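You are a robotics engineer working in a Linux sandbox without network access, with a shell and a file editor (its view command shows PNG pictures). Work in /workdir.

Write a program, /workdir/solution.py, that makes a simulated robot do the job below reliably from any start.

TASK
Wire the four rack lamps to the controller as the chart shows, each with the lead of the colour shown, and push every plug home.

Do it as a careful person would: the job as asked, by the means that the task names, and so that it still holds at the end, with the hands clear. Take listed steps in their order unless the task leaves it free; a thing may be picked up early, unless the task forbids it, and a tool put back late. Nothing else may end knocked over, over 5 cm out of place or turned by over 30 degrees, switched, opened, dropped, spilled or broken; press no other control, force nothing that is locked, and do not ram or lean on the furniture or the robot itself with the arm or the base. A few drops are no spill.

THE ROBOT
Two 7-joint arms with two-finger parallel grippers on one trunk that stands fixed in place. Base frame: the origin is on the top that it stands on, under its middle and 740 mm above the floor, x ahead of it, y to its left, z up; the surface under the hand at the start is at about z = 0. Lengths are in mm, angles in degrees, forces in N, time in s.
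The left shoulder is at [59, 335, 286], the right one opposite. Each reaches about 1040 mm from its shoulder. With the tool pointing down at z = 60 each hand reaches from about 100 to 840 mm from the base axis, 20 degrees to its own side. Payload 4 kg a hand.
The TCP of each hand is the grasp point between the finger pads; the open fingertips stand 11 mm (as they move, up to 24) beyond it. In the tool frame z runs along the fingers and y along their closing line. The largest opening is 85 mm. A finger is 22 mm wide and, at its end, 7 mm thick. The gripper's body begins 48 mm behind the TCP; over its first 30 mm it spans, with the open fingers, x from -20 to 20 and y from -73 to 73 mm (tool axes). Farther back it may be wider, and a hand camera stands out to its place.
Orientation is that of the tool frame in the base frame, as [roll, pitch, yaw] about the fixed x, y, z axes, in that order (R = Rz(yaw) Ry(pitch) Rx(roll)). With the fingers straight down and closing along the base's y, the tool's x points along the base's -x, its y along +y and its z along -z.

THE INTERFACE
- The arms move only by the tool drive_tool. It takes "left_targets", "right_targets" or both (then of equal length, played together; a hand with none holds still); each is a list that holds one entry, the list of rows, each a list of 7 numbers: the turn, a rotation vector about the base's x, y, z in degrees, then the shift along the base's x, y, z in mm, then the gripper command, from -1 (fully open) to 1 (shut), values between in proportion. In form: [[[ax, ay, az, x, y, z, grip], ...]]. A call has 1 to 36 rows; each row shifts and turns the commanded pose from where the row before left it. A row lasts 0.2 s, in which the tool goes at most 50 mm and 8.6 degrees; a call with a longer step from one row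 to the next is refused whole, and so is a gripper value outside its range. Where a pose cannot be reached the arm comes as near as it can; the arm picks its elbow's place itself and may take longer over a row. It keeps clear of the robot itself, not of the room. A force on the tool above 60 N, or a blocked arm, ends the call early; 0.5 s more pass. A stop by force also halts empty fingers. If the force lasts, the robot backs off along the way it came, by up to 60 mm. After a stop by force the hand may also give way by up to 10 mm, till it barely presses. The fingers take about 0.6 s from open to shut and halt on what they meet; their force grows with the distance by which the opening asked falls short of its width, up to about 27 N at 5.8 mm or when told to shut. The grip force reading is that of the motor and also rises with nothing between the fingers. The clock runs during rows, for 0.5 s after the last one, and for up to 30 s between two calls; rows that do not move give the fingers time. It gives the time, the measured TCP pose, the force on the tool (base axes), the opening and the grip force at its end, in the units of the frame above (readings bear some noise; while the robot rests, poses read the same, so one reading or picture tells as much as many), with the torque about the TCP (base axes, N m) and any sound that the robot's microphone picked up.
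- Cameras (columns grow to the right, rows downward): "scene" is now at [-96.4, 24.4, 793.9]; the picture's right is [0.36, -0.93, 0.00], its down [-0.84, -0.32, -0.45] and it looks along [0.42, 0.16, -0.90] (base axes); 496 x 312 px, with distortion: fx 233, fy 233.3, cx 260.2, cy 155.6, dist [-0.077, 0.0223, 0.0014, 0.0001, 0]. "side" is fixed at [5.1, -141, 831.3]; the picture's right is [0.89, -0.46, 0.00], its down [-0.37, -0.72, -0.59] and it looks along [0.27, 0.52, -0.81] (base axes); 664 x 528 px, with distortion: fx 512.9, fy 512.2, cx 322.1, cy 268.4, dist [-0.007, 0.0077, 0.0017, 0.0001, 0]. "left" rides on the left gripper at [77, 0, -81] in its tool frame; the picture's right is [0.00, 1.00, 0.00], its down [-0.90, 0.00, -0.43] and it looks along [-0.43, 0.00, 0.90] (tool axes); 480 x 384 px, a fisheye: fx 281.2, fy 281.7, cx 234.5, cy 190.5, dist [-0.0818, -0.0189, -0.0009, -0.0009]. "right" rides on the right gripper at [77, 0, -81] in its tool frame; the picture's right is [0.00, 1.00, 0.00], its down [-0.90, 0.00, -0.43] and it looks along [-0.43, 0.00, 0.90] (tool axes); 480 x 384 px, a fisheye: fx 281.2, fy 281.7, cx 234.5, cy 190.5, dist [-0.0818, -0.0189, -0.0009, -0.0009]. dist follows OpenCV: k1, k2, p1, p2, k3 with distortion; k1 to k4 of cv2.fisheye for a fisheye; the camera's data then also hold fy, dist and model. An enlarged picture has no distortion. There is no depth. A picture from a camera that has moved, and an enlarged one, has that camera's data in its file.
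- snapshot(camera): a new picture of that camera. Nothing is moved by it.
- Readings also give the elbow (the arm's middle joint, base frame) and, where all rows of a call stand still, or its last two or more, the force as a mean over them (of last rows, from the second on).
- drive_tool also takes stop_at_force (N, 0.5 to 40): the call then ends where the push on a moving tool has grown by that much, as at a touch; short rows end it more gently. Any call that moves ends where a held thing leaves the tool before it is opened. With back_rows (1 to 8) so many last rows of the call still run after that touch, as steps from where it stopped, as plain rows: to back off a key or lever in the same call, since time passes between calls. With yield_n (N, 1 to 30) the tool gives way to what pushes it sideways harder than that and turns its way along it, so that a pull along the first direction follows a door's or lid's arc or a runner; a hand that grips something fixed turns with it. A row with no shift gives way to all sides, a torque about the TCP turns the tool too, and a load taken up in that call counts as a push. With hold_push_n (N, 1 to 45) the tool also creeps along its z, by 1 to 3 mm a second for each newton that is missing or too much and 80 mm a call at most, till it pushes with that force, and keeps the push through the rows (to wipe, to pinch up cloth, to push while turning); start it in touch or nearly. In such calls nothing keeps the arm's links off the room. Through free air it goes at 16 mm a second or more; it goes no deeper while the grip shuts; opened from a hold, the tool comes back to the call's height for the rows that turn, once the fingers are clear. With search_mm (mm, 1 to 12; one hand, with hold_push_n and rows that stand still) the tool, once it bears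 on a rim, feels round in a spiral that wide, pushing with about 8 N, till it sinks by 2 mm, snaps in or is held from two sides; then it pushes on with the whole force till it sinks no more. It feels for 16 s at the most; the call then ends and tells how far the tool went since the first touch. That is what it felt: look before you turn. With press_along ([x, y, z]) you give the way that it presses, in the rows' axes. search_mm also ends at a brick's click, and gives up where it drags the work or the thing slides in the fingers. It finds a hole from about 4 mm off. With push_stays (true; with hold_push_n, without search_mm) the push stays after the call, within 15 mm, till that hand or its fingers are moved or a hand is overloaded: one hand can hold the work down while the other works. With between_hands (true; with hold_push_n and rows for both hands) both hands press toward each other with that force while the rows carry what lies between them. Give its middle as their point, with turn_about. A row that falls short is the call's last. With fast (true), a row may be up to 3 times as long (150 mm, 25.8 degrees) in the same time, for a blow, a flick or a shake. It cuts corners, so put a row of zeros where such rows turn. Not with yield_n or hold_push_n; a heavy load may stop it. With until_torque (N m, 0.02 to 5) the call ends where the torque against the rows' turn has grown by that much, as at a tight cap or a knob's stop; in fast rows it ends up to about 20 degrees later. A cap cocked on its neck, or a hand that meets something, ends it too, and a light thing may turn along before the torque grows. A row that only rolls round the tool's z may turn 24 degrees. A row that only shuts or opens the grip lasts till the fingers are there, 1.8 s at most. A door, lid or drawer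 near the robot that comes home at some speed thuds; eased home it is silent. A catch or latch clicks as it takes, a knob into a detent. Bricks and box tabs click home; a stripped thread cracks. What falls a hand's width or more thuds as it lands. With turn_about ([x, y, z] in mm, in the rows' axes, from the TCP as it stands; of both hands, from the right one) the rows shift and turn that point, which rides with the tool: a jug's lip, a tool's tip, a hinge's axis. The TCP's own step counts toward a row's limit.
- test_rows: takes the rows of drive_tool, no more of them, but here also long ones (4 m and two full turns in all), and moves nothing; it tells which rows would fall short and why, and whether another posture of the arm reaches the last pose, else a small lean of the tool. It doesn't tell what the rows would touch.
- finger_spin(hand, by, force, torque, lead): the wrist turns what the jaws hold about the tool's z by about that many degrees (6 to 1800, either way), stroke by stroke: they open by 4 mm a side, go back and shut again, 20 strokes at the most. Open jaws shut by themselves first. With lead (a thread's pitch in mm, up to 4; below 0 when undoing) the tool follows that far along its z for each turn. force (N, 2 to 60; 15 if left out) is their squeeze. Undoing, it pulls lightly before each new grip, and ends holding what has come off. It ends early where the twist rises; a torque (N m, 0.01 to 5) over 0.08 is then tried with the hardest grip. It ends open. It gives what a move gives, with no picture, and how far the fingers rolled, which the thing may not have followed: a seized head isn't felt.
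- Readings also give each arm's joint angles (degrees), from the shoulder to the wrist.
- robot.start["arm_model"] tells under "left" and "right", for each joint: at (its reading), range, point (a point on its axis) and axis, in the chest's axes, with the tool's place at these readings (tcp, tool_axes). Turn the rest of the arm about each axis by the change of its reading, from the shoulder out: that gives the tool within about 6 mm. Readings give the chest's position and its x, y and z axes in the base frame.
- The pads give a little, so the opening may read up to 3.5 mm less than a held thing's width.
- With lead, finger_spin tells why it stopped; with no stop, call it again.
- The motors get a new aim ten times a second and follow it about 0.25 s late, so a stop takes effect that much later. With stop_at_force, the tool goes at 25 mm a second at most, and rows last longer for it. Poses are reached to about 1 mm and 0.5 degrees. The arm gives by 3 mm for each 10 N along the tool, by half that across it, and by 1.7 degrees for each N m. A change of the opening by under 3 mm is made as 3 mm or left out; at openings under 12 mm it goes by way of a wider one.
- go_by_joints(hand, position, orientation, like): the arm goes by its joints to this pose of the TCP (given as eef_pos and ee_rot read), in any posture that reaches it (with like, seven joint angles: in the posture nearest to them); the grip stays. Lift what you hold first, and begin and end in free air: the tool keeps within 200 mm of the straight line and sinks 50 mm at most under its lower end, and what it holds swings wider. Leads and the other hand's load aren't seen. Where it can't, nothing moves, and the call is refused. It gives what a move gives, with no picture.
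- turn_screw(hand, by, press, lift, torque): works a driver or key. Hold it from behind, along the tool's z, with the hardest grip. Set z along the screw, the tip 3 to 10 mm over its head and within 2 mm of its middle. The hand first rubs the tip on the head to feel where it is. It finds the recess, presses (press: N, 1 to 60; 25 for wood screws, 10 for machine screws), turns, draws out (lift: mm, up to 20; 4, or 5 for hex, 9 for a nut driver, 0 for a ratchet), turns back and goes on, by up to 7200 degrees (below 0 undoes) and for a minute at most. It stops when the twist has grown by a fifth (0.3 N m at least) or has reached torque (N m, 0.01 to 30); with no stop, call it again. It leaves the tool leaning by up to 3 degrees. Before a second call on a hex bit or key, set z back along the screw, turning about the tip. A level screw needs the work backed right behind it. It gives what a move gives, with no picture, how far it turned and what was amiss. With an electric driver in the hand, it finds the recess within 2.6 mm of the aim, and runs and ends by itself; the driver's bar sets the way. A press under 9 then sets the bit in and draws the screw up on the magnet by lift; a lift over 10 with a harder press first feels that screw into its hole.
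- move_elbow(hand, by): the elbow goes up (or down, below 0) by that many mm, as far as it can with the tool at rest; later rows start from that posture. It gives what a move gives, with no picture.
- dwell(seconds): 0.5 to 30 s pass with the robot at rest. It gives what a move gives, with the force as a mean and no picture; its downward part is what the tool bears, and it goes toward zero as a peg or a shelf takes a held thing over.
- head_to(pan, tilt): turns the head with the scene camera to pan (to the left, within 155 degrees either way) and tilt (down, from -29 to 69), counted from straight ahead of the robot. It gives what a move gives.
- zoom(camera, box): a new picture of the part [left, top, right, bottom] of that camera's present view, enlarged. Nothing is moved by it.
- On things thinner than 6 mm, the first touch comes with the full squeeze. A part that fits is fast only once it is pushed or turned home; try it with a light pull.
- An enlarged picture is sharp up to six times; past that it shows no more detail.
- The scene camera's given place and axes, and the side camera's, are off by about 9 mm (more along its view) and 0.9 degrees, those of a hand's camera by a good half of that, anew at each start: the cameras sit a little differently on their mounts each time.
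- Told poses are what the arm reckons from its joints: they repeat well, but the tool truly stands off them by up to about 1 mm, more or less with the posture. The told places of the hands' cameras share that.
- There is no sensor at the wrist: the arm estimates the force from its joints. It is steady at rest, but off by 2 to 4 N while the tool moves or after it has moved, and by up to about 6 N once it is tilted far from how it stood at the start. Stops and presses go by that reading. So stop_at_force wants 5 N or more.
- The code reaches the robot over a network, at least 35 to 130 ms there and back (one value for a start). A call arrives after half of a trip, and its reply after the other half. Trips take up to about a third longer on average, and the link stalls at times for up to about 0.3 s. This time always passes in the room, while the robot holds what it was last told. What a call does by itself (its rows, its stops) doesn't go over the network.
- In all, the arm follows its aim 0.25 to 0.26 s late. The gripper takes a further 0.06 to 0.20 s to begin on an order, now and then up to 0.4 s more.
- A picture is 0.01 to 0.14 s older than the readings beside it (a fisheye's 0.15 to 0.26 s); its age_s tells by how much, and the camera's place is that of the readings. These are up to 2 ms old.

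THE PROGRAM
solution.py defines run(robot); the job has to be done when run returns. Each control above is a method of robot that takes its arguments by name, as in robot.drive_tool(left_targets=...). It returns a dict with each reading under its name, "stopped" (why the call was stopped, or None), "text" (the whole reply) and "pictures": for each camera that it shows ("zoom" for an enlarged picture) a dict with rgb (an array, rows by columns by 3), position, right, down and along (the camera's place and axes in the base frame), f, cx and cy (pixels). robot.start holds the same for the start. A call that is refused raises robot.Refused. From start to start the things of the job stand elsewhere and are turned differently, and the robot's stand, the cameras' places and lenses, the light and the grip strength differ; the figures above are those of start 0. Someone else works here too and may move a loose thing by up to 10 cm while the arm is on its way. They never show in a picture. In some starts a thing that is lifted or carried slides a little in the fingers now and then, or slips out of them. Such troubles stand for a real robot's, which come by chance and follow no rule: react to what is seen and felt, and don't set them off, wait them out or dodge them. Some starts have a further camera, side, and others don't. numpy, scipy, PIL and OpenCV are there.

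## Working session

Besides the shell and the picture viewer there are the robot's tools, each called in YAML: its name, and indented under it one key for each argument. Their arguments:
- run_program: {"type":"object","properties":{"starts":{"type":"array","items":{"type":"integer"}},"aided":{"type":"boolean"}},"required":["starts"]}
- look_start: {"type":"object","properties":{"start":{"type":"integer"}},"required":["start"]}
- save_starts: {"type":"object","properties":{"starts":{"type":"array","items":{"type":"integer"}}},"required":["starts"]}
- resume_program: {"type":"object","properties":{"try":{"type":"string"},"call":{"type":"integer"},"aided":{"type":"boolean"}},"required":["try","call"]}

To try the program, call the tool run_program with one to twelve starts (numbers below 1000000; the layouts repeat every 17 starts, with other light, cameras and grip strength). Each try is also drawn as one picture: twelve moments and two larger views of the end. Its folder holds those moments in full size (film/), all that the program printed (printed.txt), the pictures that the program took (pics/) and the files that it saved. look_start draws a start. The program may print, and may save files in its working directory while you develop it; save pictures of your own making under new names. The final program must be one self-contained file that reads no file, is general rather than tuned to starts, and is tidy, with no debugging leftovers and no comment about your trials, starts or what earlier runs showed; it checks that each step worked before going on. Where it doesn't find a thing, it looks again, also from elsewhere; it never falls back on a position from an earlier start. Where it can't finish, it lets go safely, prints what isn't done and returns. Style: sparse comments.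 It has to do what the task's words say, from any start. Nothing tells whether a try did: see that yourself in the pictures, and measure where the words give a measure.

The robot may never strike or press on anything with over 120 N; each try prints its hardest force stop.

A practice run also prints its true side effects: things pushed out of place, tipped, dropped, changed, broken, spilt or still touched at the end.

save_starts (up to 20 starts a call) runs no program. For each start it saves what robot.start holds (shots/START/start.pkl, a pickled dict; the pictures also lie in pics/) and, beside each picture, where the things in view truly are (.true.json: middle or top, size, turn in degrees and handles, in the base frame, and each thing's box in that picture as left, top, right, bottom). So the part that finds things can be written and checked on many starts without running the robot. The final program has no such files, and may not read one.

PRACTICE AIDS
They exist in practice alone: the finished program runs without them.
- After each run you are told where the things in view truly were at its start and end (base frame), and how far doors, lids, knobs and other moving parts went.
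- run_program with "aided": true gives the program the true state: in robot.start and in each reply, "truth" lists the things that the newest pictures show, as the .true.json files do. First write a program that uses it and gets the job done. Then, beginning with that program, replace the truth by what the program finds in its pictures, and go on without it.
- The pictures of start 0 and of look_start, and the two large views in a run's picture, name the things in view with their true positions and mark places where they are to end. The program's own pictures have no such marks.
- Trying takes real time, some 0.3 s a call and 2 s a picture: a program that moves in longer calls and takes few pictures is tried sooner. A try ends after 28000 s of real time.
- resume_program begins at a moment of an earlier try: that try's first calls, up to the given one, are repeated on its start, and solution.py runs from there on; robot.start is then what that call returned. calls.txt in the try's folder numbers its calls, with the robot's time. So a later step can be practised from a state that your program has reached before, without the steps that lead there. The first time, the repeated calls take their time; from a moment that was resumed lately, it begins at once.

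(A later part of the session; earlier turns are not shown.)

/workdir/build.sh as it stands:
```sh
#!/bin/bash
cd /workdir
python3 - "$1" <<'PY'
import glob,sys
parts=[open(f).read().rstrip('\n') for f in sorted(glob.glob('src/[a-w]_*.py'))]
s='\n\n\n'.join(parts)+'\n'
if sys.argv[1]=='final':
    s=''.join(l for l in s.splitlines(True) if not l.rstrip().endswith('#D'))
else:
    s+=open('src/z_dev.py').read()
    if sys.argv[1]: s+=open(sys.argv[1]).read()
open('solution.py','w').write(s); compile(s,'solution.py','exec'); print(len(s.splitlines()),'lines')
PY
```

```bash
cd /workdir && ./build.sh final && python3 lint.py; sed -n 1,620p solution.py
```

```text
2195 lines
unused def run
unused def __matmul__
unused def __str__
attrs never read set()
long []
233 functions 106 docstrings 33 comments
[]
"""Wires the rack lamps to the controller as the wiring chart shows.

Lengths are in mm, angles in degrees. A plug's frame lies in the middle of its body,
with x towards the nose and z up. A socket's frame lies in its mouth, with x inwards.
"""
import collections
import contextlib
import functools
import itertools
from dataclasses import dataclass

import cv2
import numpy as np
from scipy import ndimage, optimize
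from scipy.spatial import KDTree
from scipy.spatial.transform import Rotation

UP = np.array([0.0, 0.0, 1.0])
FINGERS_DOWN = np.diag([-1.0, 1.0, -1.0])

# Sizes of the parts.
BODY = np.array([28.0, 15.0, 14.0])
BODY_ROUNDING = 2.3
NOSE = np.array([13.0, 12.0, 8.0])
RELIEF_LENGTH, RELIEF_RADII = 12.0, (5.2, 3.4)
CORD_RADIUS, LEAD_LENGTH = 2.25, 610.0
TIP, TAIL = BODY[0] / 2 + NOSE[0], BODY[0] / 2 + RELIEF_LENGTH
MOUTH = np.array([13.0, 9.0])
SOCKET_HEIGHT = 45.0
PORT_PITCH = 48.0
DOME_HEIGHT = 105.0
BOX_HEIGHT, LAMP_WIDTH, CONTROLLER_WIDTH = 86.0, 64.0, 206.0

CARRY_HEIGHT, TRAVEL_HEIGHT, SWING_HEIGHT = 75.0, 190.0, 400.0
HAND_LENGTH = 330.0  # from the fingertips to the wrist
ROLL = 62.0  # enough to tip a plug onto its next side
CORD_STEP = 6.0
STIFF_LENGTH = 65.0  # pinched within this of its middle, a plug follows the fingers
HANGING_LENGTH = 240.0  # within this of a socket, a cord may be off the bench
NO_WAY = 1000.0

# Colours, as shares of red, green and blue.
BENCH_COLOUR = np.array([0.298, 0.397, 0.305])
COLOURS = {"red": np.array([0.61, 0.22, 0.17]), "yellow": np.array([0.47, 0.42, 0.11]),
           "blue": np.array([0.165, 0.305, 0.53]), "green": np.array([0.205, 0.535, 0.26])}


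class Trouble(Exception):
    """A step did not work."""


SETBACKS = (Trouble, ValueError, IndexError, cv2.error)  # an odd picture can also upset a fit


# ---------------------------------------------------------------- geometry

def unit(v):
    return v / np.linalg.norm(v, axis=-1, keepdims=True)


def wrap(angle):
    return (angle + 180.0) % 360.0 - 180.0


def turn(rotvec):
    return Rotation.from_rotvec(rotvec, degrees=True).as_matrix()


def rotvec(matrix):
    return Rotation.from_matrix(matrix).as_rotvec(degrees=True)


def axes(heading, pitch=0.0, roll=0.0):
    """Frame whose x points along the heading, raised by pitch."""
    return Rotation.from_euler("ZYX", [heading, -pitch, roll], degrees=True).as_matrix()


def hand_axes(heading, tilt=0.0, lean=0.0):
    """Fingers down, camera behind; tilt swings the tips forward, lean to the left."""
    return axes(heading, 0.0, lean) @ axes(0.0, tilt) @ FINGERS_DOWN


def heading_of(v):
    v = np.asarray(v)
    return np.degrees(np.arctan2(v[..., 1], v[..., 0]))


def direction(heading):
    angle = np.radians(heading)
    return np.stack([np.cos(angle), np.sin(angle), np.zeros_like(angle)], axis=-1)


@dataclass
class Pose:
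    p: np.ndarray
    R: np.ndarray

    def __matmul__(self, other):
        return Pose(self.p + self.R @ other.p, self.R @ other.R)

    def inverse(self):
        return Pose(-self.R.T @ self.p, self.R.T)

    def to_world(self, points):
        return np.asarray(points, float) @ self.R.T + self.p

    def to_local(self, points):
        return (np.asarray(points, float) - self.p) @ self.R

    def shifted(self, d):
        return Pose(self.p + d, self.R)

    def ahead(self, distance):
        return self.shifted(self.R[:, 0] * distance)

    def drawn_back(self, distance):
        return self.shifted(-self.R[:, 2] * distance)

    def at_height(self, z):
        return Pose(np.array([self.p[0], self.p[1], z]), self.R)

    @property
    def heading(self):
        return heading_of(self.R[:, 0])

    @property
    def pitch(self):
        return np.degrees(np.arcsin(self.R[2, 0]))


def between(start, targets, step=15.0, angle=4.0):
    """Evenly spaced poses along straight moves from start through the targets."""
    poses = []
    for target in targets:
        shift, spin = target.p - start.p, rotvec(target.R @ start.R.T)
        n = int(max(np.linalg.norm(shift) / step, np.linalg.norm(spin) / angle)) + 1
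        poses += [Pose(start.p + shift * k / n, turn(spin * k / n) @ start.R) for k in range(1, n + 1)]
        start = target
    return poses


def is_among(place, places, distance):
    return any(np.linalg.norm(place - other) < distance for other in places)


def best_of(costed, count):
    return sorted(costed, key=lambda pair: pair[0])[:count]


def cheapest(cost, good, places, count):
    """Indices of the cheapest good places that lie well apart."""
    found = []
    while good.any() and len(found) < count:
        found.append(np.argmin(np.where(good, cost, np.inf)))
        good = good & (np.linalg.norm(places - places[found[-1]], axis=1) > 70)
    return found


def box_corners(pose, half):
    return pose.to_world(np.array(list(itertools.product((-1, 1), repeat=3))) * half)


def box_distance(points, pose, half):
    d = np.abs(pose.to_local(points)) - half
    return np.linalg.norm(np.maximum(d, 0), axis=-1) + np.minimum(d.max(axis=-1), 0)


# ---------------------------------------------------------------- cameras

class View:
    """A picture with its camera, whose told place is corrected by the mount error."""

    def __init__(self, picture, error=np.zeros(6), pose=None):
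        self.picture = picture
        self.rgb = picture["rgb"]
        told = np.column_stack([picture[k] for k in ("right", "down", "along")])
        self.told = pose or Pose(np.array(picture["position"], float), turn(rotvec(told)))
        self.correct(error)
        self.focal = np.array([picture["f"], picture.get("fy", picture["f"])])
        self.centre = np.array([picture["cx"], picture["cy"]])
        self.size = np.array(self.rgb.shape[1::-1])

    def correct(self, error):
        self.pose = self.told @ Pose(error[:3], turn(error[3:]))

    def project(self, points):
        c = self.pose.to_local(points)
        xy = c[..., :2] / np.maximum(c[..., 2:], 1e-3)
        r = np.maximum(np.linalg.norm(xy, axis=-1, keepdims=True), 1e-9)
        k = self.picture.get("dist")
        if self.picture.get("model") == "fisheye":
            t = np.minimum(np.arctan(r), 1.3)
            xy = xy / r * t * (1 + k[0] * t ** 2 + k[1] * t ** 4 + k[2] * t ** 6 + k[3] * t ** 8)
        elif k is not None:
            xy = xy * (1 + k[0] * r ** 2 + k[1] * r ** 4 + k[4] * r ** 6)
        return xy * self.focal + self.centre

    def rays(self, pixels):
        xy = (np.asarray(pixels, float) - self.centre) / self.focal
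        k = self.picture.get("dist")
        if k is not None:
            undo = cv2.fisheye.undistortPoints if self.picture["model"] == "fisheye" else cv2.undistortPoints
            xy = undo(xy.reshape(-1, 1, 2), np.eye(3), np.asarray(k, float)).reshape(xy.shape)
        return unit(np.concatenate([xy, np.ones_like(xy[..., :1])], axis=-1)) @ self.pose.R.T

    def at_height(self, pixels, z):
        d = self.rays(pixels)
        return self.pose.p + d * (z - self.pose.p[2]) / np.minimum(d[..., 2:], -1e-6)

    def sees(self, points, margin=0.0):
        uv = self.project(points)
        return np.all((uv >= margin) & (uv <= self.size - 1 - margin), axis=-1)

    def sample(self, image, points):
        uv = np.clip(self.project(points), -10, 3000).astype(np.float32)
        return cv2.remap(image, uv[..., 0], uv[..., 1], cv2.INTER_LINEAR)

    def box_round(self, points, margin=0.0):
        """The part of the picture that holds the points."""
        uv = np.clip(self.project(points), 0, self.size - 1)
        low, high = uv.min(axis=0), uv.max(axis=0)
        half = np.minimum(np.maximum((high - low) / 2 + margin, self.size / 12), (self.size - 1) / 2)
        middle = np.clip((low + high) / 2, half, self.size - 1 - half)
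        return [float(v) for v in (*(middle - half), *(middle + half))]


# ---------------------------------------------------------------- arms

@functools.cache
def hand_outline(gap):
    """Points on the outside of the hand, in the tool frame."""
    tip, inner = np.sqrt(57.5 ** 2 - (gap / 2 - 5.7) ** 2) - 33.0, gap / 2
    profile = np.array([(11, inner + 7.5, tip), (11, inner + 7.5, tip - 13), (11, inner + 14, tip - 19),
                        (12, inner + 17, tip - 34), (19, inner + 32, tip - 48), (20, 67, -60), (22, 67, -80)])
    along = np.linspace(0, len(profile) - 1, 19)
    profile = np.column_stack([np.interp(along, range(len(profile)), c) for c in profile.T])
    points = [profile * [sx, sy, 1] for sx in (-1, 0, 1) for sy in (-1, 1)]
    points += [[(sx * 11, sy * inner, tip) for sx in (-1, 0, 1) for sy in (-1, 1)]]
    points += [[(sx * 20, sy * 15, z) for sx in (-1, 1) for sy in (-1, 0, 1) for z in (-25, -45, -65)]]
    ring = np.radians(np.arange(0, 360, 30))
    points += [np.column_stack([r * np.cos(ring), r * np.sin(ring), np.full(12, z)])
               for r, z in ((42, -78), (62, -100), (62, -130), (50, -180), (50, -240), (55, -310))]
    points += [np.array(list(itertools.product((62, 83, 104), (-17, 0, 17), (-73, -112))))]
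    return np.vstack(points).astype(float)


class Kinematics:
    """The arm's joints, for many postures at once."""

    def __init__(self, model, chest):
        self.zero = np.array(model["at"], float)
        self.limits = np.array(model["range"], float)
        self.points = chest.to_world(model["point"])
        self.axes = unit(np.array(model["axis"])) @ chest.R.T
        self.tool = chest @ Pose(np.array(model["tcp"]), turn(rotvec(np.array(model["tool_axes"]).T)))
        self.shoulder = self.points[1]
        self.wrist = self.tool.to_local(self.points[5])
        self.cross = np.array([np.cross(np.eye(3), a) for a in self.axes])

    def forward(self, q):
        R, t = np.tile(np.eye(3), (len(q), 1, 1)), np.zeros((len(q), 3))
        points, spins = [], []
        for angle, point, axis, K in zip(np.radians(q - self.zero).T, self.points, self.axes, self.cross):
            points.append(R @ point + t)
            spins.append(R @ axis)
            a = angle[:, None, None]
            R = R @ (np.eye(3) + np.sin(a) * K + (1 - np.cos(a)) * (K @ K))
            t = points[-1] - R @ point
        return R @ self.tool.p + t, R @ self.tool.R, np.stack(points, 1), np.stack(spins, 1)

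    def step(self, q, pose):
        """One least-motion step towards the pose, which is how the arm itself follows rows."""
        p, R, points, spins = self.forward(q)
        J = np.concatenate([np.cross(spins, p[:, None] - points) / 300, spins], axis=2)
        error = np.hstack([(pose.p - p) / 300, np.radians(rotvec(pose.R @ R.transpose(0, 2, 1)))])
        dq = np.degrees(J @ np.linalg.solve(J.transpose(0, 2, 1) @ J + 1e-4 * np.eye(6), error[..., None]))[..., 0]
        dq /= np.maximum(np.abs(dq).max(axis=1, keepdims=True) / 25, 1)
        return q + dq, 300 * np.linalg.norm(error, axis=1)

    def postures(self, pose, count=120):
        low, high = np.array([[-90, 5, -70, 50, -180, -90, -180], [90, 60, 70, 135, 180, 90, 180]])
        q = np.random.default_rng(0).uniform(low, high, (count, 7))
        for _ in range(24):
            q, miss = self.step(q, pose)
        q = wrap(q)
        return q[(miss < 0.5) & np.all((q > self.limits[:, 0]) & (q < self.limits[:, 1]), axis=1)]


class Room:
    """What the hands keep clear of: the boxes, the chart behind them and the wall at the bench's left end."""

    def __init__(self):
        self.boxes = []
        self.front = 380.0
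        self.middle = 100.0
        self.left_bound = 550.0

    def parking(self, side):
        return np.array([460.0, max(430, self.middle + 330) if side == "left" else -430, 390.0])

    def airspace(self, margin):
        """Corners of the space in which a hand can swing freely."""
        return np.array([200, -300, SWING_HEIGHT - 15]) + margin, np.array([400, self.left_bound - 210, 600]) - margin

    def clearance(self, points, boxes=()):
        """Least distance to the fixed things, over the last axis of points."""
        back = np.maximum(self.front + 75 + 0.55 * points[..., 2] - points[..., 0], points[..., 2] - 290)
        distances = [back, self.left_bound + 20 - points[..., 1]]
        distances += [box_distance(points, *box) for box in (*self.boxes, *boxes)]
        return np.min(distances, axis=0).min(axis=-1)


class Arm:
    def __init__(self, link, room, side):
        self.link, self.room, self.side = link, room, side
        start = link.state
        chest = Pose(np.array(start["chest position"], float), np.array(start["chest axes"], float).T)
        self.kinematics = Kinematics(start["arm_model"][side], chest)
        self.aim = self.pose
        self.opening = self.gap
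        self.lens = start["pictures"][side]
        self.mount = self.pose.inverse() @ View(self.lens).pose
        self.mount_error = np.zeros(6)

    @property
    def pose(self):
        state = self.link.state
        return Pose(np.array(state[self.side + "_eef_pos"], float),
                    Rotation.from_euler("xyz", state[self.side + "_ee_rot"], degrees=True).as_matrix())

    @property
    def joints(self):
        return np.array(self.link.state[self.side + "_joint angles"], float)

    @property
    def gap(self):
        return self.link.state[self.side + "_finger_gap"]

    @property
    def force(self):
        return np.array(self.link.state[self.side + "_force"], float)

    # ---- moving

    def play(self, poses, rest=0, **options):
        """Drives through the poses, one a row. Tells whether the rows ran to their end."""
        grip = np.clip(1 - self.opening / 42.5, -1, 1)
        poses = between(self.aim, poses, 48.0, 8.4)
        poses += [poses[-1] if poses else self.aim] * rest
        for first in range(0, len(poses), 36):
            part = [self.aim, *poses[first:first + 36]]
            rows = [np.r_[rotvec(b.R @ a.R.T), b.p - a.p, grip].tolist() for a, b in itertools.pairwise(part)]
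            reply = self.link.call("drive_tool", **{self.side + "_targets": [rows]}, **options)
            if reply["stopped"] or "out of reach" in reply["text"]:
                self.aim = self.pose
                return False
            self.aim = part[-1]
        return True

    def move(self, *targets, step=35.0, rest=0, **options):
        return self.play(between(self.aim, targets, step, 7.0), rest, **options)

    def go(self, *targets, **options):
        if not self.move(*targets, **options):
            raise Trouble(f"the {self.side} hand did not get where it was going")

    def settle(self, target):
        """Comes to rest right at the target, in free air."""
        self.go(target, rest=2)
        self.aim = self.pose
        if np.linalg.norm(self.aim.p - target.p) > 0.5:
            self.go(target, rest=2)

    def set_gap(self, gap):
        self.opening = gap
        self.play([], rest=2)

    def rise(self):
        """Draws the fingers out along their length and goes up to where the hand can travel."""
        if self.aim.p[2] < TRAVEL_HEIGHT - 1:
            out = self.aim.drawn_back(np.clip(110 - self.aim.p[2], 0, 50))
            if not self.move(out, out.at_height(TRAVEL_HEIGHT)):
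                self.retreat()

    def open_space(self):
        """High ahead of the chest, with the hand turned along with the arm."""
        shoulder = self.kinematics.shoulder
        place = np.array([330.0, 0.3 * shoulder[1], SWING_HEIGHT])
        return Pose(place, axes(heading_of(place - shoulder) - heading_of(self.aim.p - shoulder)) @ self.aim.R)

    def retreat(self):
        """Gets out of a tight posture."""
        self.move(self.open_space(), stop_at_force=15)

    def travel(self, targets):
        """Goes over the first target and down to it, in a posture that suits the later ones."""
        self.rise()
        for _ in range(5):
            stations, posture, way = self.best_route(targets)
            if not way:
                self.retreat()
            elif posture is None:
                return self.go(*stations, *way, targets[0], rest=2)
            elif stations:
                self.go(*stations)
            elif self.swing(way[0], posture) and self.way_cost(way + targets) < NO_WAY / 2:
                return self.go(*way, targets[0], rest=2)
            else:
                self.retreat()
        raise Trouble(f"the {self.side} hand finds no way")

    def best_route(self, targets):
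        """Stations to go to first, the posture to swing into from there (or None), and the way on to the targets."""
        first = targets[0]
        low, high = (self.drawn_in(first.at_height(max(first.p[2], z))) for z in (TRAVEL_HEIGHT, SWING_HEIGHT))
        middle, raised = self.open_space(), self.aim.at_height(SWING_HEIGHT)
        starts = [[], [raised], [Pose(np.clip(raised.p, *self.room.airspace(10)), raised.R)], [middle]]
        ways = [[low], [high], [Pose(middle.p, low.R), low]]
        postures = functools.cache(lambda k: self.best_postures(ways[k] + targets))
        best, limit = ([], None, []), NO_WAY / 2
        for (j, stations), (k, way) in itertools.product(enumerate(starts), enumerate(ways)):
            detour = (0, 1.5, 2, 2.5)[j] + 1.5 * k
            if limit < detour + 2:
                continue
            cost = detour + self.way_cost(stations + way + targets)
            if cost < limit:
                best, limit = (stations, None, way), cost
            cost, start = self.foresee(stations)
            if cost < NO_WAY / 2 and limit > detour + 3:
                q, costs = postures(k)
                costs = costs + detour + 2 + np.abs(q - start).max(axis=1, initial=0) / 120
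                for n in np.argsort(costs)[:25]:
                    if costs[n] < limit and self.swing_is_clear(start, q[n]):
                        best, limit = (stations, q[n], way), costs[n]
        return best

    def drawn_in(self, pose):
        """The pose, moved level towards the shoulder if it is at the end of the arm's reach."""
        out = pose.to_world(self.kinematics.wrist) - self.kinematics.shoulder
        excess = np.hypot(out[0], out[1]) - np.sqrt(712 ** 2 - out[2] ** 2)
        return pose.shifted(-max(excess, 0) * unit(out * [1, 1, 0]))

    def swing(self, pose, q):
        angles = Rotation.from_matrix(pose.R).as_euler("xyz", degrees=True)
        try:
            reply = self.link.call("go_by_joints", hand=self.side, position=pose.p.tolist(),
                                   orientation=angles.tolist(), like=q.tolist())
        except Trouble:
            return False
        arrived = not reply["stopped"] and np.linalg.norm(self.pose.p - pose.p) < 4
        self.aim = pose if arrived else self.pose
        if not arrived:
            raise Trouble(f"the {self.side} arm was stopped on its way")
        return True

    def park(self):
        self.rise()
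        poses = [Pose(self.room.parking(self.side), hand_axes(heading)) for heading in range(-150, 181, 30)]
        costs = [self.way_cost([pose]) for pose in poses]
        if min(costs) < 10:
            return self.go(poses[np.argmin(costs)], rest=2)
        self.travel([poses[np.argmin(costs) if min(costs) < NO_WAY / 2 else 5]])

    # ---- what the arm can do

    def room_for_wrist(self, wrists):
        """How far wrists are from meeting the other arm, which is parked."""
        upper_arm = self.kinematics.shoulder[:2] * [1, -1.04] + [40, 0]
        hand = self.room.parking("right" if self.side == "left" else "left")[:2]
        return np.minimum(np.linalg.norm(wrists[:, :2] - upper_arm, axis=1) - 175,
                          np.linalg.norm(wrists[:, :2] - hand, axis=1) - 150)

    def reaches(self, wrists, margin=0.0):
        """A quick test of places for the wrist."""
        distance = np.linalg.norm(wrists - self.kinematics.shoulder, axis=1)
        return np.min([distance - 248, 728 - distance, self.room_for_wrist(wrists) - 12], axis=0) > margin

    def spans(self, targets, margin=0.0):
        return self.reaches(np.array([t.to_world(self.kinematics.wrist) for t in targets]), margin).all()

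    def margins(self, q):
        """How far postures are from the joints' ends and from things round the arm, and how far the elbow is aside."""
        low, high = self.kinematics.limits.T
        margin = np.minimum(q - low, high - q)
        margin[:, 3] = np.minimum(2.5 * (high[3] - q[:, 3]), q[:, 3] - 12)
        joints = self.kinematics.forward(q)[2]
        shoulder, elbow, wrist = self.kinematics.shoulder, joints[:, 3], joints[:, 5]
        pole = np.hypot(np.maximum(elbow[:, 0], 0), elbow[:, 1])
        room = np.stack([elbow[:, 2] - 400, self.room.left_bound - 70 - elbow[:, 1], elbow[:, 1] + 600,
                         elbow[:, 0] + 40, pole - 130, self.room_for_wrist(wrist)], axis=1) / 3
        return np.hstack([margin, room]), (unit(np.cross(wrist - shoulder, UP)) * (elbow - shoulder)).sum(axis=1)

    def follow(self, q, start, targets, least=4.0):
        """For each of the postures, the strain of following the targets and the posture at their end."""
        worst, travel, step = np.zeros(len(q)), np.zeros(len(q)), self.kinematics.step
        for pose in between(start, targets, 25.0, 6.0):
            before = q
            q, miss = step(step(step(q, pose)[0], pose)[0], pose)
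            swing, (margin, aside) = np.abs(q - before).max(axis=1), self.margins(q)
            strain = (np.clip(22 - margin, 0, 18) ** 2).sum(axis=1) / 60 + (aside / 170) ** 2 + np.maximum(swing - 9, 0)
            worst = np.maximum(worst, strain + NO_WAY * ((margin < least).any(axis=1) | (miss > 1)))
            travel += swing
            if worst.min() > NO_WAY / 2:
                break
        return worst + travel / 200, q

    def foresee(self, targets):
        """The strain of going on from here and the posture at the end. A posture that is tight may only ease."""
        q = self.joints[None]
        cost, end = self.follow(q, self.aim, targets, np.minimum(self.margins(q)[0] - 0.3, 4.0))
        return float(cost[0]), end[0]

    def way_cost(self, targets):
        return self.foresee(targets)[0]

    def best_postures(self, targets):
        """Postures at the first target with the cost of going on through the others."""
        q = self.kinematics.postures(targets[0]) if self.spans(targets) else np.zeros((0, 7))
        return q, self.follow(q, targets[0], targets)[0] if len(q) else np.zeros(0)

    def least_cost(self, targets):
        return float(self.best_postures(targets)[1].min(initial=NO_WAY))

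    def swing_is_clear(self, start, end):
        """A swing that would stray far from the straight line takes an unknown way, so it needs room all round."""
        p, R, joints, _ = self.kinematics.forward(np.linspace(start, end, 24))
        ends, elbow = p[[0, -1]], joints[:, 3]
        stray = np.linalg.norm(p[:, None] - np.linspace(*ends, 24), axis=2).min(axis=1)
        direct = stray.max() < 170 and p[:, 2].min() > ends[:, 2].min() - 40
        roomy = np.all(np.clip(ends, *self.room.airspace(0)) == ends)
        points = np.einsum("nij,kj->nki", R, hand_outline(self.opening)) + p[:, None]
        low = min(points[0, :, 2].min(), points[-1, :, 2].min(), 150.0) - 25
        clear = self.room.clearance(points)
        return ((direct or roomy) and points[..., 2].min() > low and clear.min() > min(clear[0], clear[-1], 40.0) - 10
                and elbow[:, 1].max() < max(self.room.left_bound - 70, elbow[0, 1] + 5) and elbow[:, 2].min() > 400)

    def is_at(self, pose, distance, angle):
        return np.linalg.norm(self.aim.p - pose.p) < distance and np.linalg.norm(rotvec(pose.R @ self.aim.R.T)) < angle

    def look(self, points, margin=5.0):
        """An enlarged picture of the points."""
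        box = View(self.lens, self.mount_error, self.pose @ self.mount).box_round(points, margin)
        return View(self.link.call("zoom", camera=self.side, box=box)["pictures"]["zoom"], self.mount_error)


class Head:
    def __init__(self, link):
        self.link = link
        self.picture = link.state["pictures"]["scene"]
        self.mount_error = np.zeros(6)

    @property
    def view(self):
        return View(self.picture, self.mount_error)

    def turn_to(self, pan, tilt):
        self.link.call("head_to", pan=float(pan), tilt=float(tilt))
        self.picture = self.link.call("snapshot", camera="scene")["pictures"]["scene"]

    def look(self, points, margin=2.0):
        box = self.view.box_round(points, margin)
        return View(self.link.call("zoom", camera="scene", box=box)["pictures"]["zoom"], self.mount_error)

    def top_view(self, low, high):
        """The bench between two corners, a millimetre to a pixel, put together from enlarged pictures."""
        x, y = np.meshgrid(np.arange(high[0], low[0], -1.0), np.arange(high[1], low[1], -1.0), indexing="ij")
        points, rgb = np.dstack([x, y, np.zeros(x.shape)]), np.zeros((*x.shape, 3), np.uint8)
        halves = [(slice(0, n // 2), slice(n // 2, n)) for n in x.shape]
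        for part in itertools.product(*halves):
            view = self.look(points[part][::10, ::10].reshape(-1, 3), 4.0)
            rgb[part] = view.sample(view.rgb, points[part])
        eye = self.view.pose.p
        return View({"rgb": rgb, "position": eye, "right": (0, -1, 0), "down": (-1, 0, 0), "along": (0, 0, -1),
                     "f": eye[2], "cx": high[1] - eye[1], "cy": high[0] - eye[0]})


class Link:
    """The robot, its newest readings and what it has heard."""

    def __init__(self, robot):
        self.robot = robot
        self.state = dict(robot.start)
        self.heard = collections.Counter()

    def call(self, name, **arguments):
        try:
            reply = getattr(self.robot, name)(**arguments)
        except self.robot.Refused as refusal:
            raise Trouble(f"{name} was refused ({refusal})") from refusal
        self.state.update(reply)
        sounds = " ".join(line for line in reply["text"].splitlines() if line.startswith("heard"))
        self.heard.update(word for word in ("snap", "pop") if word in sounds)
        return reply


# ---------------------------------------------------------------- lamps, controller and chart

def find_domes(view):
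    hsv = cv2.cvtColor(view.rgb, cv2.COLOR_RGB2HSV_FULL).astype(float)
    mask = (hsv[..., 0] > 12) & (hsv[..., 0] < 32) & (hsv[..., 1] > 130) & (hsv[..., 2] > 90)
    mask = cv2.morphologyEx(mask.astype(np.uint8), cv2.MORPH_CLOSE, np.ones((3, 3)))
    k = max(3, int(view.focal[0] / 850 * 14) | 1)
    mask = cv2.morphologyEx(mask, cv2.MORPH_OPEN, cv2.getStructuringElement(cv2.MORPH_ELLIPSE, (k, k)))
    _, _, stats, centres = cv2.connectedComponentsWithStats(mask)
    found = []
    for stat, centre in zip(stats[1:], centres[1:]):
        p = view.at_height(centre, DOME_HEIGHT)
        area = stat[4] * (view.pose.to_local(p)[2] / view.focal[0]) ** 2
        if 500 < area < 2600 and 300 < p[0] < 600:
            found.append(p)
    return found


def face_picture(view, pose, half_width, low, high, scale):
    """Upright grey picture of the face that holds a socket, and the places of its pixels."""
    y, z = np.meshgrid(np.arange(half_width, -half_width - 0.01, -1 / scale), np.arange(high, low - 0.01, -1 / scale))
    points = pose.to_world(np.dstack([0 * y, y, z]))
    return view.sample(view.rgb.mean(axis=2, dtype=np.float32), points), points
```

```bash
cd /workdir && sed -n 620,1130p solution.py
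```

```text
def match_sockets(view, pose, framed, count, reach):
    """Pixels of the best-matching sockets near the pose, with their scores."""
    y, z = np.meshgrid(np.linspace(-10, 10, 81), np.linspace(-7.5, 7.5, 61))
    outside = np.maximum(np.abs(y) - MOUTH[0] / 2, np.abs(z) - MOUTH[1] / 2)
    pattern = np.exp(-((outside - 0.35) / 0.7) ** 2) if framed else np.clip(outside + 0.5, 0, 1)
    face, points = face_picture(view, pose, reach[0] + 10, -reach[1] - 7.5, reach[1] + 7.5, 4)
    score = cv2.matchTemplate(cv2.GaussianBlur(face, (0, 0), 1), pattern.astype(np.float32), cv2.TM_CCOEFF_NORMED)
    points = points[30:-30, 40:-40]
    score[~view.sees(points, 10 * view.focal[0] / np.linalg.norm(pose.p - view.pose.p))] = 0
    pixels, scores = [], []
    for _ in range(count):
        row, column = np.unravel_index(score.argmax(), score.shape)
        pixels.append(view.project(points[row, column]))
        scores.append(float(score[row, column]))
        score[max(row - 80, 0):row + 80, max(column - 80, 0):column + 80] = 0
    return np.array(pixels), np.array(scores)


def peak_place(profile):
    k = int(np.clip(np.argmax(profile), 1, len(profile) - 2))
    a, b, c = profile[k - 1:k + 2]
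    return k + np.clip((a - c) / min(2 * (a - 2 * b + c), -1e-9), -1, 1)


def centre_socket(view, pose, pixel):
    """The pixel of the middle of a socket's mouth, from its four edges."""
    pose = Pose(view.at_height(pixel, pose.p[2]), pose.R)
    face, _ = face_picture(view, pose, 10, -10, 10, 10)
    offsets = []
    for profile, half in ((face[70:131].mean(axis=0), MOUTH[0] / 2), (face[:, 50:151].mean(axis=1), MOUTH[1] / 2)):
        edge, slope = round(half * 10), np.gradient(ndimage.gaussian_filter1d(profile, 1.5))
        offsets.append((peak_place(-slope[88 - edge:113 - edge]) + peak_place(slope[88 + edge:113 + edge]) - 24) / 20)
    return view.project(pose.to_world([0, -offsets[0], -offsets[1]]))


def sight_socket(view, pose, framed, reach=(8, 10)):
    pixels, scores = match_sockets(view, pose, framed, 1, reach)
    return centre_socket(view, pose, pixels[0]) if scores[0] > 0.6 else None


def discover_sockets(view, guess, framed, count, width):
    """Places of a box's sockets from left to right, given its place only roughly."""
    tries = [match_sockets(view, guess.shifted(guess.R[:, 0] * depth), framed, count, (width, 45))
             for depth in (-36, -24, -12, 0, 12, 24, 36)]
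    pixels, scores = max(tries, key=lambda t: t[1].sum())
    places = view.at_height(pixels, SOCKET_HEIGHT)
    if scores.min() < 0.6 or np.ptp(guess.to_local(places)[:, 0]) > 25:
        return None
    return places[np.argsort(-guess.to_local(places)[:, 1])]


def glyph(patch, light, after_word=False):
    """The light or dark number in a grey patch, cut out and brought to one size."""
    patch = patch if light else -patch
    low, high = np.percentile(patch, [35, 95])
    ink = np.clip((patch - low) / max(high - low, 1e-3), 0, 1).astype(np.float32)
    _, labels, stats, _ = cv2.connectedComponentsWithStats((ink > 0.5).astype(np.uint8))
    height, width = ink.shape
    letters = [k for k, (x, y, w, h, area) in enumerate(stats) if k and h > 0.3 * height and w > 0.35 * h
               and area > 0.15 * h * h and 0 < x < width - w and 0 < y < height - h]
    if not letters:
        return None
    mask = np.isin(labels, letters)
    columns = np.flatnonzero(mask.any(axis=0))
    if after_word and len(columns) > 1:
        columns = columns[np.diff(columns).argmax() + 1:]
    rows = np.flatnonzero(mask[:, columns[0]:].any(axis=1))
    word = cv2.resize(ink[rows[0]:rows[-1] + 1, columns[0]:columns[-1] + 1], (40, 32), interpolation=cv2.INTER_AREA)
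    word = cv2.GaussianBlur(word, (0, 0), 1.5)
    return unit((word - word.mean()).ravel())


def read_number(view, pose, framed):
    """The number over a socket, as a glyph."""
    return glyph(face_picture(view, pose, 14 if framed else 24, 9, 41, 5)[0], framed)


def find_bars(view, bench):
    """The ends of the chart's coloured bars: left and right pixel for each colour."""
    bars = {}
    light = cv2.dilate(view.rgb.min(axis=2), np.ones((5, 5)))
    for name, share in colour_shares(view.rgb, bench).items():
        _, labels, stats, _ = cv2.connectedComponentsWithStats((share > 0.5).astype(np.uint8))
        best = 0
        for k in np.flatnonzero(stats[1:, 4] > view.focal[0] ** 2 / 3000) + 1:
            pixels = np.argwhere(labels == k)[:, ::-1].astype(float)
            spreads, ways = np.linalg.eigh(np.cov(pixels.T))
            way, (width, length) = ways[:, 1] * np.sign(ways[0, 1]), np.sqrt(12 * spreads)
            middle = pixels.mean(axis=0)
            beside = np.round(middle + np.outer([-1.3, 1.3], ways[:, 0]) * width).astype(int)
            beside = np.clip(beside, 0, view.size - 1)
            paper = light[beside[:, 1], beside[:, 0]].min() > 0.6 * np.percentile(light, 95)
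            if paper and way[0] > 0.6 and length > 4 * width and len(pixels) > max(best, 0.8 * width * length):
                best, bars[name] = len(pixels), middle + np.outer([-0.5, 0.5], way) * length
    return bars


def read_chart(view, bench):
    """For each colour, the glyphs of the port's and the rack's number."""
    bars = find_bars(view, bench)
    if len(bars) < len(COLOURS):
        return None
    order = sorted(bars, key=lambda name: bars[name][:, 1].mean())
    grid = np.array([[(x, 100 * row) for x in (0, 300)] for row in range(len(order))], float)
    mapping, _ = cv2.findHomography(grid.reshape(-1, 2), np.vstack([bars[name] for name in order]))
    grey, rows = view.rgb.mean(axis=2, dtype=np.float32), {}
    for row, name in enumerate(order):
        words = []
        for left, right, light in ((-225, 0, True), (305, 580, False)):
            x, y = np.meshgrid(np.arange(left, right, 0.7), np.arange(-31, 31, 0.7) + 100 * row)
            uv = cv2.perspectiveTransform(np.dstack([x, y]), mapping).astype(np.float32)
            words.append(glyph(cv2.remap(grey, uv[..., 0], uv[..., 1], cv2.INTER_CUBIC), light, True))
        rows[name] = words
    return rows


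def pair_up(wanted, present):
    """For each wanted glyph the index of the present one that it is, or None if that is in doubt."""
    if any(g is None for g in (*wanted, *present)):
        return None
    likeness = np.array(wanted) @ np.array(present).T
    orders = sorted(itertools.permutations(range(len(present))), key=lambda o: -np.trace(likeness[:, o]))
    best, second = (np.diag(likeness[:, o]) for o in orders[:2])
    return orders[0] if best.min() > 0.5 and best.sum() - second.sum() > 0.04 else None


# ---------------------------------------------------------------- plugs and cords

def chroma(rgb):
    rgb = rgb + 12 * BENCH_COLOUR
    return rgb / rgb.sum(axis=-1, keepdims=True)


def colour_shares(rgb, bench):
    """How much of each lead's colour a pixel holds: 0 on the bench and on grey, 1 on the lead."""
    off = chroma(rgb.astype(np.float32) * (BENCH_COLOUR / bench * bench.sum())) - BENCH_COLOUR
    shares = {}
    for name, colour in COLOURS.items():
        way = colour - BENCH_COLOUR
        along = off @ unit(way)
        across = np.sqrt(np.maximum((off ** 2).sum(axis=-1) - along ** 2, 0))
        stray = np.maximum(across - 0.2 * along - 0.035, 0)
        shares[name] = np.clip((along - 4 * stray) / np.linalg.norm(way), 0, 1).astype(np.float32)
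    return shares


def bench_colour(view):
    pixels = cv2.blur(view.rgb, (3, 3))[::3, ::3].reshape(-1, 3).astype(float)
    pixels = chroma(pixels[pixels.sum(axis=1) > 180])
    colour = BENCH_COLOUR
    for radius in (0.05, 0.035, 0.025):
        near = pixels[np.linalg.norm(pixels - colour, axis=1) < radius]
        colour = np.median(near, axis=0) if len(near) > 200 else colour
    return colour


def ring(x, radius):
    a = np.radians(np.arange(0, 360, 15))
    return np.column_stack([np.full(len(a), x), radius * np.cos(a), radius * np.sin(a)])


@functools.cache
def plug_parts():
    """Corner points of the plug's convex parts."""
    corners = np.array(list(itertools.product((-1, 1), repeat=3)))
    octant = unit(np.array([c for c in itertools.product(range(4), repeat=3) if sum(c) == 3], float))
    return {"body": np.vstack([c * (BODY / 2 - BODY_ROUNDING + BODY_ROUNDING * octant) for c in corners]),
            "relief": np.vstack([ring(-BODY[0] / 2, RELIEF_RADII[0]), ring(-TAIL, RELIEF_RADII[1])]),
            "nose": corners * NOSE / 2 + [BODY[0] / 2 + NOSE[0] / 2, 0, 0],
            "cord": np.vstack([ring(-TAIL, CORD_RADIUS), ring(-TAIL - 10, CORD_RADIUS)])}


def plug_pattern(heading, sight):
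    """Weights for matching a plug on a map with 1 mm pixels, seen along the given direction."""
    masks = {}
    for name, points in plug_parts().items():
        points = points @ axes(heading).T
        flat = points[:, :2] - points[:, 2:] * sight[:2] / sight[2]
        hull = cv2.convexHull(np.round((flat[:, ::-1] + 42) * 16).astype(np.int32))
        masks[name] = cv2.fillConvexPoly(np.zeros((85, 85), np.uint8), hull, 1, shift=4)
    coloured = masks["body"] | masks["relief"]
    if axes(heading)[:, 0] @ sight < 0:
        coloured &= ~masks["nose"]
    inner = cv2.erode(coloured, np.ones((2, 2)))
    around = cv2.dilate(coloured, np.ones((9, 9))) & ~cv2.dilate(coloured | masks["cord"], np.ones((2, 2)))
    weights = inner + 0.5 * (masks["cord"] & ~inner) - 0.5 * around - 0.7 * (masks["nose"] & ~coloured)
    return (weights / weights[weights > 0].sum()).astype(np.float32)


def match_plug(view, share, near, reach, headings=range(0, 360, 8)):
    """The best-matching pose of a lying plug near a place, and its score."""
    span = np.arange(-reach - 42, reach + 43)
    x, y = np.meshgrid(near[0] + span, near[1] + span, indexing="ij")
    patch = np.minimum(view.sample(share, np.dstack([x, y, np.full(x.shape, near[2])])) / 0.7, 1)
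    best = (None, -1.0)
    for heading in headings:
        score = cv2.matchTemplate(patch, plug_pattern(heading, near - view.pose.p), cv2.TM_CCORR)
        if score.max() > best[1]:
            i, j = np.unravel_index(score.argmax(), score.shape)
            best = Pose(near + [i - reach, j - reach, 0], axes(heading)), float(score.max())
    return best


def outline(view, pose):
    """Points of the plug's coloured outline in its own frame, and the outward normals in the picture."""
    hulls = {}
    for name, points in plug_parts().items():
        uv = view.project(pose.to_world(points))
        order = cv2.convexHull(uv.astype(np.float32), returnPoints=False)[:, 0]
        side = np.roll(uv[order], -1, axis=0) - uv[order]
        hulls[name] = points[order], uv[order], unit(side[:, ::-1] * [1, -1]), np.linalg.norm(side, axis=1)
    mm = view.focal[0] / view.pose.to_local(pose.p)[2]
    nose_in_front = pose.to_local(view.pose.p)[0] > BODY[0] / 2
    found = []
    for name, others in (("body", ["relief", "cord"] + ["nose"] * int(nose_in_front)), ("relief", ["body", "cord"])):
        corners, _, normals, lengths = hulls[name]
        ends = np.cumsum(lengths)
        at = np.arange(0, ends[-1], 0.7 * mm)
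        k = np.searchsorted(ends, at)
        part = ((ends[k] - at) / lengths[k])[:, None]
        points = corners[k] * part + np.roll(corners, -1, axis=0)[k] * (1 - part)
        uv = view.project(pose.to_world(points))
        free = view.sees(pose.to_world(points), 3)
        for other in others:
            free &= ((uv[:, None] - hulls[other][1]) * hulls[other][2]).sum(axis=2).max(axis=1) > 0.7 * mm
        found.append((points[free], normals[k][free]))
    return *map(np.vstack, zip(*found)), mm


def find_edges(view, share, pose, reach):
    """Where the picture shows the outline: model points, their normals and pixels, and weights."""
    points, normals, mm = outline(view, pose)
    uv = view.project(pose.to_world(points))
    steps = np.arange(-reach - 0.6, reach + 0.61, 0.1)
    grid = uv[:, None] + normals[:, None] * steps[:, None] * mm
    profiles = ndimage.map_coordinates(share, [grid[..., 1], grid[..., 0]], order=1, mode="nearest")
    fall = -ndimage.gaussian_filter1d(profiles, max(2.5, 12 / mm), axis=1, order=1) * max(6.5, 32 / mm)
    fall *= 1 - 0.5 * (steps / steps[-1]) ** 2
    shifts = steps[0] + 0.1 * np.array([peak_place(f) for f in fall])
    return points, normals / mm, uv + normals * shifts[:, None] * mm, np.clip(fall.max(axis=1) / 0.25, 0, 1) ** 2


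def fit_plug(view, share, prior, spread, start=None, gripped=False):
    """Fits the plug's outline to the picture. Gives the pose and the share of the outline that fits.

    spread tells how far the pose may lie from the prior, along and about the prior's axes. The last
    two unknowns are how much thinner the plug looks: all round, and where the pads cover its sides.
    """
    def pose_at(x):
        return prior @ Pose(x[:3], turn(x[3:6]))

    def misses(x):
        sides = (np.abs(points[:, 1]) > BODY[1] / 2 - 0.6) & (points[:, 0] > -BODY[0] / 2 - 0.1)
        return ((view.project(pose_at(x).to_world(points)) - uv) * normals).sum(axis=1) + x[6] + x[7] * sides

    offset = prior.inverse() @ (start or prior)
    x, spread = np.r_[offset.p, rotvec(offset.R), 0.0, 0.0], np.r_[spread, 0.1, 1.0 if gripped else 0.01]
    for reach in (4.0, 2.5, 1.5, 1.0, 1.0):
        points, normals, uv, strength = find_edges(view, share, pose_at(x), reach)
        if len(strength) < 30:
            return prior, 0.0
        for _ in range(4):
            miss = misses(x)
            J = np.column_stack([(misses(x + d) - miss) / 1e-3 for d in 1e-3 * np.eye(8)])
            weights = strength / (1 + (miss / (0.25 * reach)) ** 2) ** 2 / (0.35 * reach) ** 2
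            x = x - np.linalg.solve(J.T * weights @ J + np.diag(spread ** -2.0), J.T * weights @ miss + x / spread ** 2)
    return pose_at(x), float(np.mean(strength * (np.abs(misses(x)) < 0.45)))


def silhouette(view, pose, margin):
    """Mask of the pixels that a plug covers."""
    mask = np.zeros(view.rgb.shape[:2], np.uint8)
    for points in plug_parts().values():
        uv = np.clip(view.project(pose.to_world(points)), -5000, 5000)
        cv2.fillConvexPoly(mask, cv2.convexHull(np.round(uv).astype(np.int32)), 1)
    size = 2 * round(min(margin * view.focal[0] / np.linalg.norm(pose.p - view.pose.p), 30)) + 1
    return cv2.dilate(mask, np.ones((size, size))) > 0


@dataclass(eq=False)
class Plug:
    """A loose plug; with no score, it is only where the cord goes out of sight."""
    colour: str
    pose: Pose
    score: float

    @property
    def tail(self):
        return Pose(self.pose.ahead(-TAIL).p, axes(self.pose.heading))

    def boxes(self):
        return [(self.pose, BODY / 2), (self.pose.ahead(TIP - NOSE[0] / 2), NOSE / 2),
                (self.pose.ahead(RELIEF_LENGTH / 2 - TAIL), np.array([RELIEF_LENGTH / 2, 4.0, 4.0]))]


def distinct(plugs):
    kept = []
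    for plug in sorted(plugs, key=lambda p: -p.score):
        if all(np.linalg.norm(plug.pose.p - other.pose.p) > 13 for other in kept):
            kept.append(plug)
    return kept


class Sight:
    """A view with the leads' colours picked out."""

    def __init__(self, view, bench):
        self.view, self.shares = view, colour_shares(view.rgb, bench)
        self.leads = np.max(list(self.shares.values()), axis=0)

    def hide(self, colour, pose):
        self.shares[colour] = self.shares[colour] * ~silhouette(self.view, pose, 2.0)

    def read(self, image, points):
        points = np.asarray(points)
        return self.view.sample(image, points.reshape(-1, points.shape[-2], 3)).reshape(points.shape[:-1])

    def plugs(self, colour):
        """Likely plugs in a top view, the best first."""
        thick, found = cv2.blur(self.shares[colour], (12, 12)), []
        for _ in range(10):
            row, column = np.unravel_index(thick.argmax(), thick.shape)
            if thick[row, column] < 0.3:
                break
            cv2.circle(thick, (int(column), int(row)), 15, 0, -1)
            place = self.view.at_height([column, row], BODY[2] / 2)
            pose, score = match_plug(self.view, self.shares[colour], place, 12)
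            if score > 0.45:
                found.append(Plug(colour, pose, score))
        return distinct(found)

    def locate(self, plug, reach, turns):
        """The exact pose of a plug in a close view, or None."""
        share = self.shares[plug.colour]
        headings = plug.pose.heading + np.arange(-turns, turns + 1, 8)
        guess, score = match_plug(self.view, share, plug.pose.at_height(BODY[2] / 2).p, reach, headings)
        pose, support = fit_plug(self.view, share, guess.at_height(8.0), [6, 6, 4, 7, 9, 10], guess)
        if support < (0.45 if pose.p[2] > 3 else 0.8) or score < 0.45:
            return None
        if pose.p[2] < BODY[2] / 2 + 0.3:
            return Pose(self.view.at_height(self.view.project(pose.p), BODY[2] / 2), axes(pose.heading))
        return Pose(pose.p, axes(pose.heading, pose.pitch))

    def follow_cord(self, colour, start, length):
        """Frames along a cord from the start on, each with its x pointing back along it."""
        frames, lost = [start], 0
        turns = np.arange(-40, 41, 8.0)
        while len(frames) * CORD_STEP < length and lost < 6:
            here = frames[-1]
            ways = -direction(here.heading + turns)
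            scores = self.read(self.shares[colour], here.p + ways[:, None] * np.arange(3, 17.0)[:, None]).mean(axis=1)
            k = np.argmax(scores * (1 - (turns / 90) ** 2)) if scores.max() > 0.15 else len(turns) // 2
            lost = lost + 1 if scores.max() < 0.15 else 0
            height = max(CORD_RADIUS, here.p[2] - 0.6 - 0.15 * max(here.p[2] - 7, 0))
            frames.append(Pose(here.p + CORD_STEP * ways[k], axes(here.heading + turns[k])).at_height(height))
        return frames[:len(frames) - lost]

    def centre_on_cord(self, colour, frame, reach):
        """The frame moved aside and turned to lie on its cord, and how well the cord shows there."""
        aside, angle = (g.ravel() for g in np.meshgrid(np.arange(-reach, reach + 0.1, 0.5), np.arange(-24, 25, 4.0)))
        places = frame.p + aside[:, None] * frame.R[:, 1]
        along, across = (g.ravel()[:, None] for g in np.meshgrid(np.arange(-12, 13, 3.0), (-1.5, 0, 1.5)))
        ways = direction(frame.heading + angle)[:, None]
        strips = places[:, None] + along * ways + across * np.cross(UP, ways)
        scores = self.read(self.shares[colour], strips).mean(axis=1)
        best = np.argmax(scores - 0.01 * np.abs(aside) - 0.001 * np.abs(angle))
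        return Pose(places[best], axes(frame.heading + angle[best])), float(scores[best])

    def hanging_points(self, colour, tail):
        """Where the cord from a socket may be; a top view leaves its height open."""
        start = Pose(self.view.at_height(self.view.project(tail.p), CORD_RADIUS), tail.R)
        return np.array([self.view.at_height(self.view.project(frame.p), z)
                         for k, frame in enumerate(self.follow_cord(colour, start, HANGING_LENGTH))
                         for z in np.arange(CORD_RADIUS, min(54, 10 + (HANGING_LENGTH - k * CORD_STEP) / 2.8), 5)])

    def allows(self, colour, points):
        """Which of the points may lie on a cord, going by this close view."""
        mask = self.near([colour], round(5 * self.view.focal[0] / self.view.pose.p[2])).astype(np.float32)
        return ~self.view.sees(points) | (self.read(mask, points[None])[0] > 0.5)

    def cord_points(self, colour):
        return self.view.at_height(np.argwhere(cv2.blur(self.shares[colour], (3, 3)) > 0.6)[:, ::-1], CORD_RADIUS)

    def frame_on_cord(self, colour, place):
        tries = [self.centre_on_cord(colour, Pose(place, axes(heading)), 2.0) for heading in range(0, 180, 45)]
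        return max(tries, key=lambda t: t[1])[0]

    def cord_ends(self, colour, seed):
        """Where a cord goes out of sight, both ways from a random point of it, as poses that point outwards."""
        points = self.cord_points(colour)
        if not len(points):
            return []
        start = self.frame_on_cord(colour, np.random.default_rng(seed).choice(points))
        ends = [self.follow_cord(colour, Pose(start.p, axes(start.heading + turned)), LEAD_LENGTH)[-1]
                for turned in (0, 180)]
        return [Pose(end.p, axes(end.heading + 180)) for end in ends]

    def is_left_of(self, plug, other):
        """Whether a plug's half of the lead runs on the left of the other half, looking towards the plugs."""
        halves = [self.follow_cord(p.colour, p.tail, 220) for p in (plug, other)]
        return sum(np.cross(a.R[:, 0] + b.R[:, 0], a.p - b.p)[2] for a, b in zip(*halves)) > 0

    def crowding(self, colour, weight, places):
        """How thickly leads lie round places of a top view; the given lead counts with its own weight."""
        leads = (self.leads > 0.3) - np.float32(1 - weight) * (self.shares[colour] > 0.3)
        return self.read(cv2.blur(leads, (49, 49)), places).mean(axis=-1)

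    def near(self, colours, pixels):
        """Mask of the given leads and what is next to them."""
        mask = np.zeros(self.leads.shape, bool)
        for colour in colours:
            mask |= self.shares[colour] > 0.3
        return ndimage.binary_dilation(mask, iterations=pixels)

    def touches(self, colour, others):
        return np.sum((self.shares[colour] > 0.3) & self.near(others, 3)) > 10

    def pieces(self, colour, bridges):
        """Into how many pieces a lead is cut by what lies on it, not counting the given colours."""
        own = self.shares[colour] > 0.3
        labels, _ = ndimage.label(own | self.near(bridges, 2), np.ones((3, 3)))
        return int((np.bincount(labels[own]) > 40).sum())


# ---------------------------------------------------------------- survey

@dataclass(eq=False)
class Box:
    """A lamp or the controller; its frame lies between its sockets."""
    name: str
    pose: Pose
    count: int
    measured: bool = False


@dataclass(eq=False)
class Socket:
    box: Box
    index: int
    colour: str = ""
    number: np.ndarray = None
    plugged: bool = False

    @property
    def framed(self):
        return self.box.count > 1

    @property
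    def pose(self):
        return self.box.pose.shifted(self.box.pose.R[:, 1] * PORT_PITCH * ((self.box.count - 1) / 2 - self.index))

    @property
    def home(self):
        """The pose of a plug that is pushed home."""
        return self.plug_at(NOSE[0])

    @property
    def way_in(self):
        return [self.plug_at(-35).at_height(CARRY_HEIGHT), self.plug_at(-14), self.home]

    def plug_at(self, depth):
        return self.pose.ahead(depth - TIP)

    def __str__(self):
        return f"port {self.index + 1} from the left" if self.framed else self.box.name


class Station:
    """The robot and the row of boxes: finds the sockets, calibrates the cameras on them and reads the chart."""

    # Heading, tilt, and how far the TCP stands back from a box, aside and above it.
    LOOKS = [(0, 10, 70, 0, 130), (0, 8, 40, 0, 75), (45, 5, 55, 0, 90), (20, 30, 40, 0, 60), (-25, 5, 45, 0, 85),
             (0, 8, 40, 50, 90), (0, 8, 40, -50, 90)]

    def __init__(self, robot):
        self.link, self.room = Link(robot), Room()
        self.head = Head(self.link)
        self.arms = [Arm(self.link, self.room, side) for side in ("left", "right")]
        self.boxes, self.sockets, self.sightings = [], [], []
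        self.bench, self.surveys = {}, 0
        self.working = list(self.arms)

    def use(self, arm=None):
        """Parks every other arm."""
        for other in self.working:
            if other is not arm:
                other.park()
        self.working = [arm] if arm else []

    def face_bench(self):
        self.head.turn_to(0.7 * heading_of([450, self.room.middle]), 60 - 2 * self.surveys)

    def survey(self):
        if self.surveys:
            self.use()
            self.head.turn_to(25 - 10 * self.surveys, 60)
        self.surveys += 1
        self.sightings = []
        for arm in self.arms:
            arm.mount_error = np.zeros(6)
        self.find_row()
        for arm in self.arms:
            self.measure_side(arm)
        for box, arm in itertools.product(self.boxes, self.arms):
            if not box.measured:
                self.inspect(arm, box, self.LOOKS[:3])
        if not all(box.measured for box in self.boxes):
            raise Trouble("not every socket was found")
        self.sightings = [(arm, picture, s, centre_socket(View(picture, arm.mount_error), s.pose, pixel))
                          for arm, picture, s, pixel in self.sightings]
```

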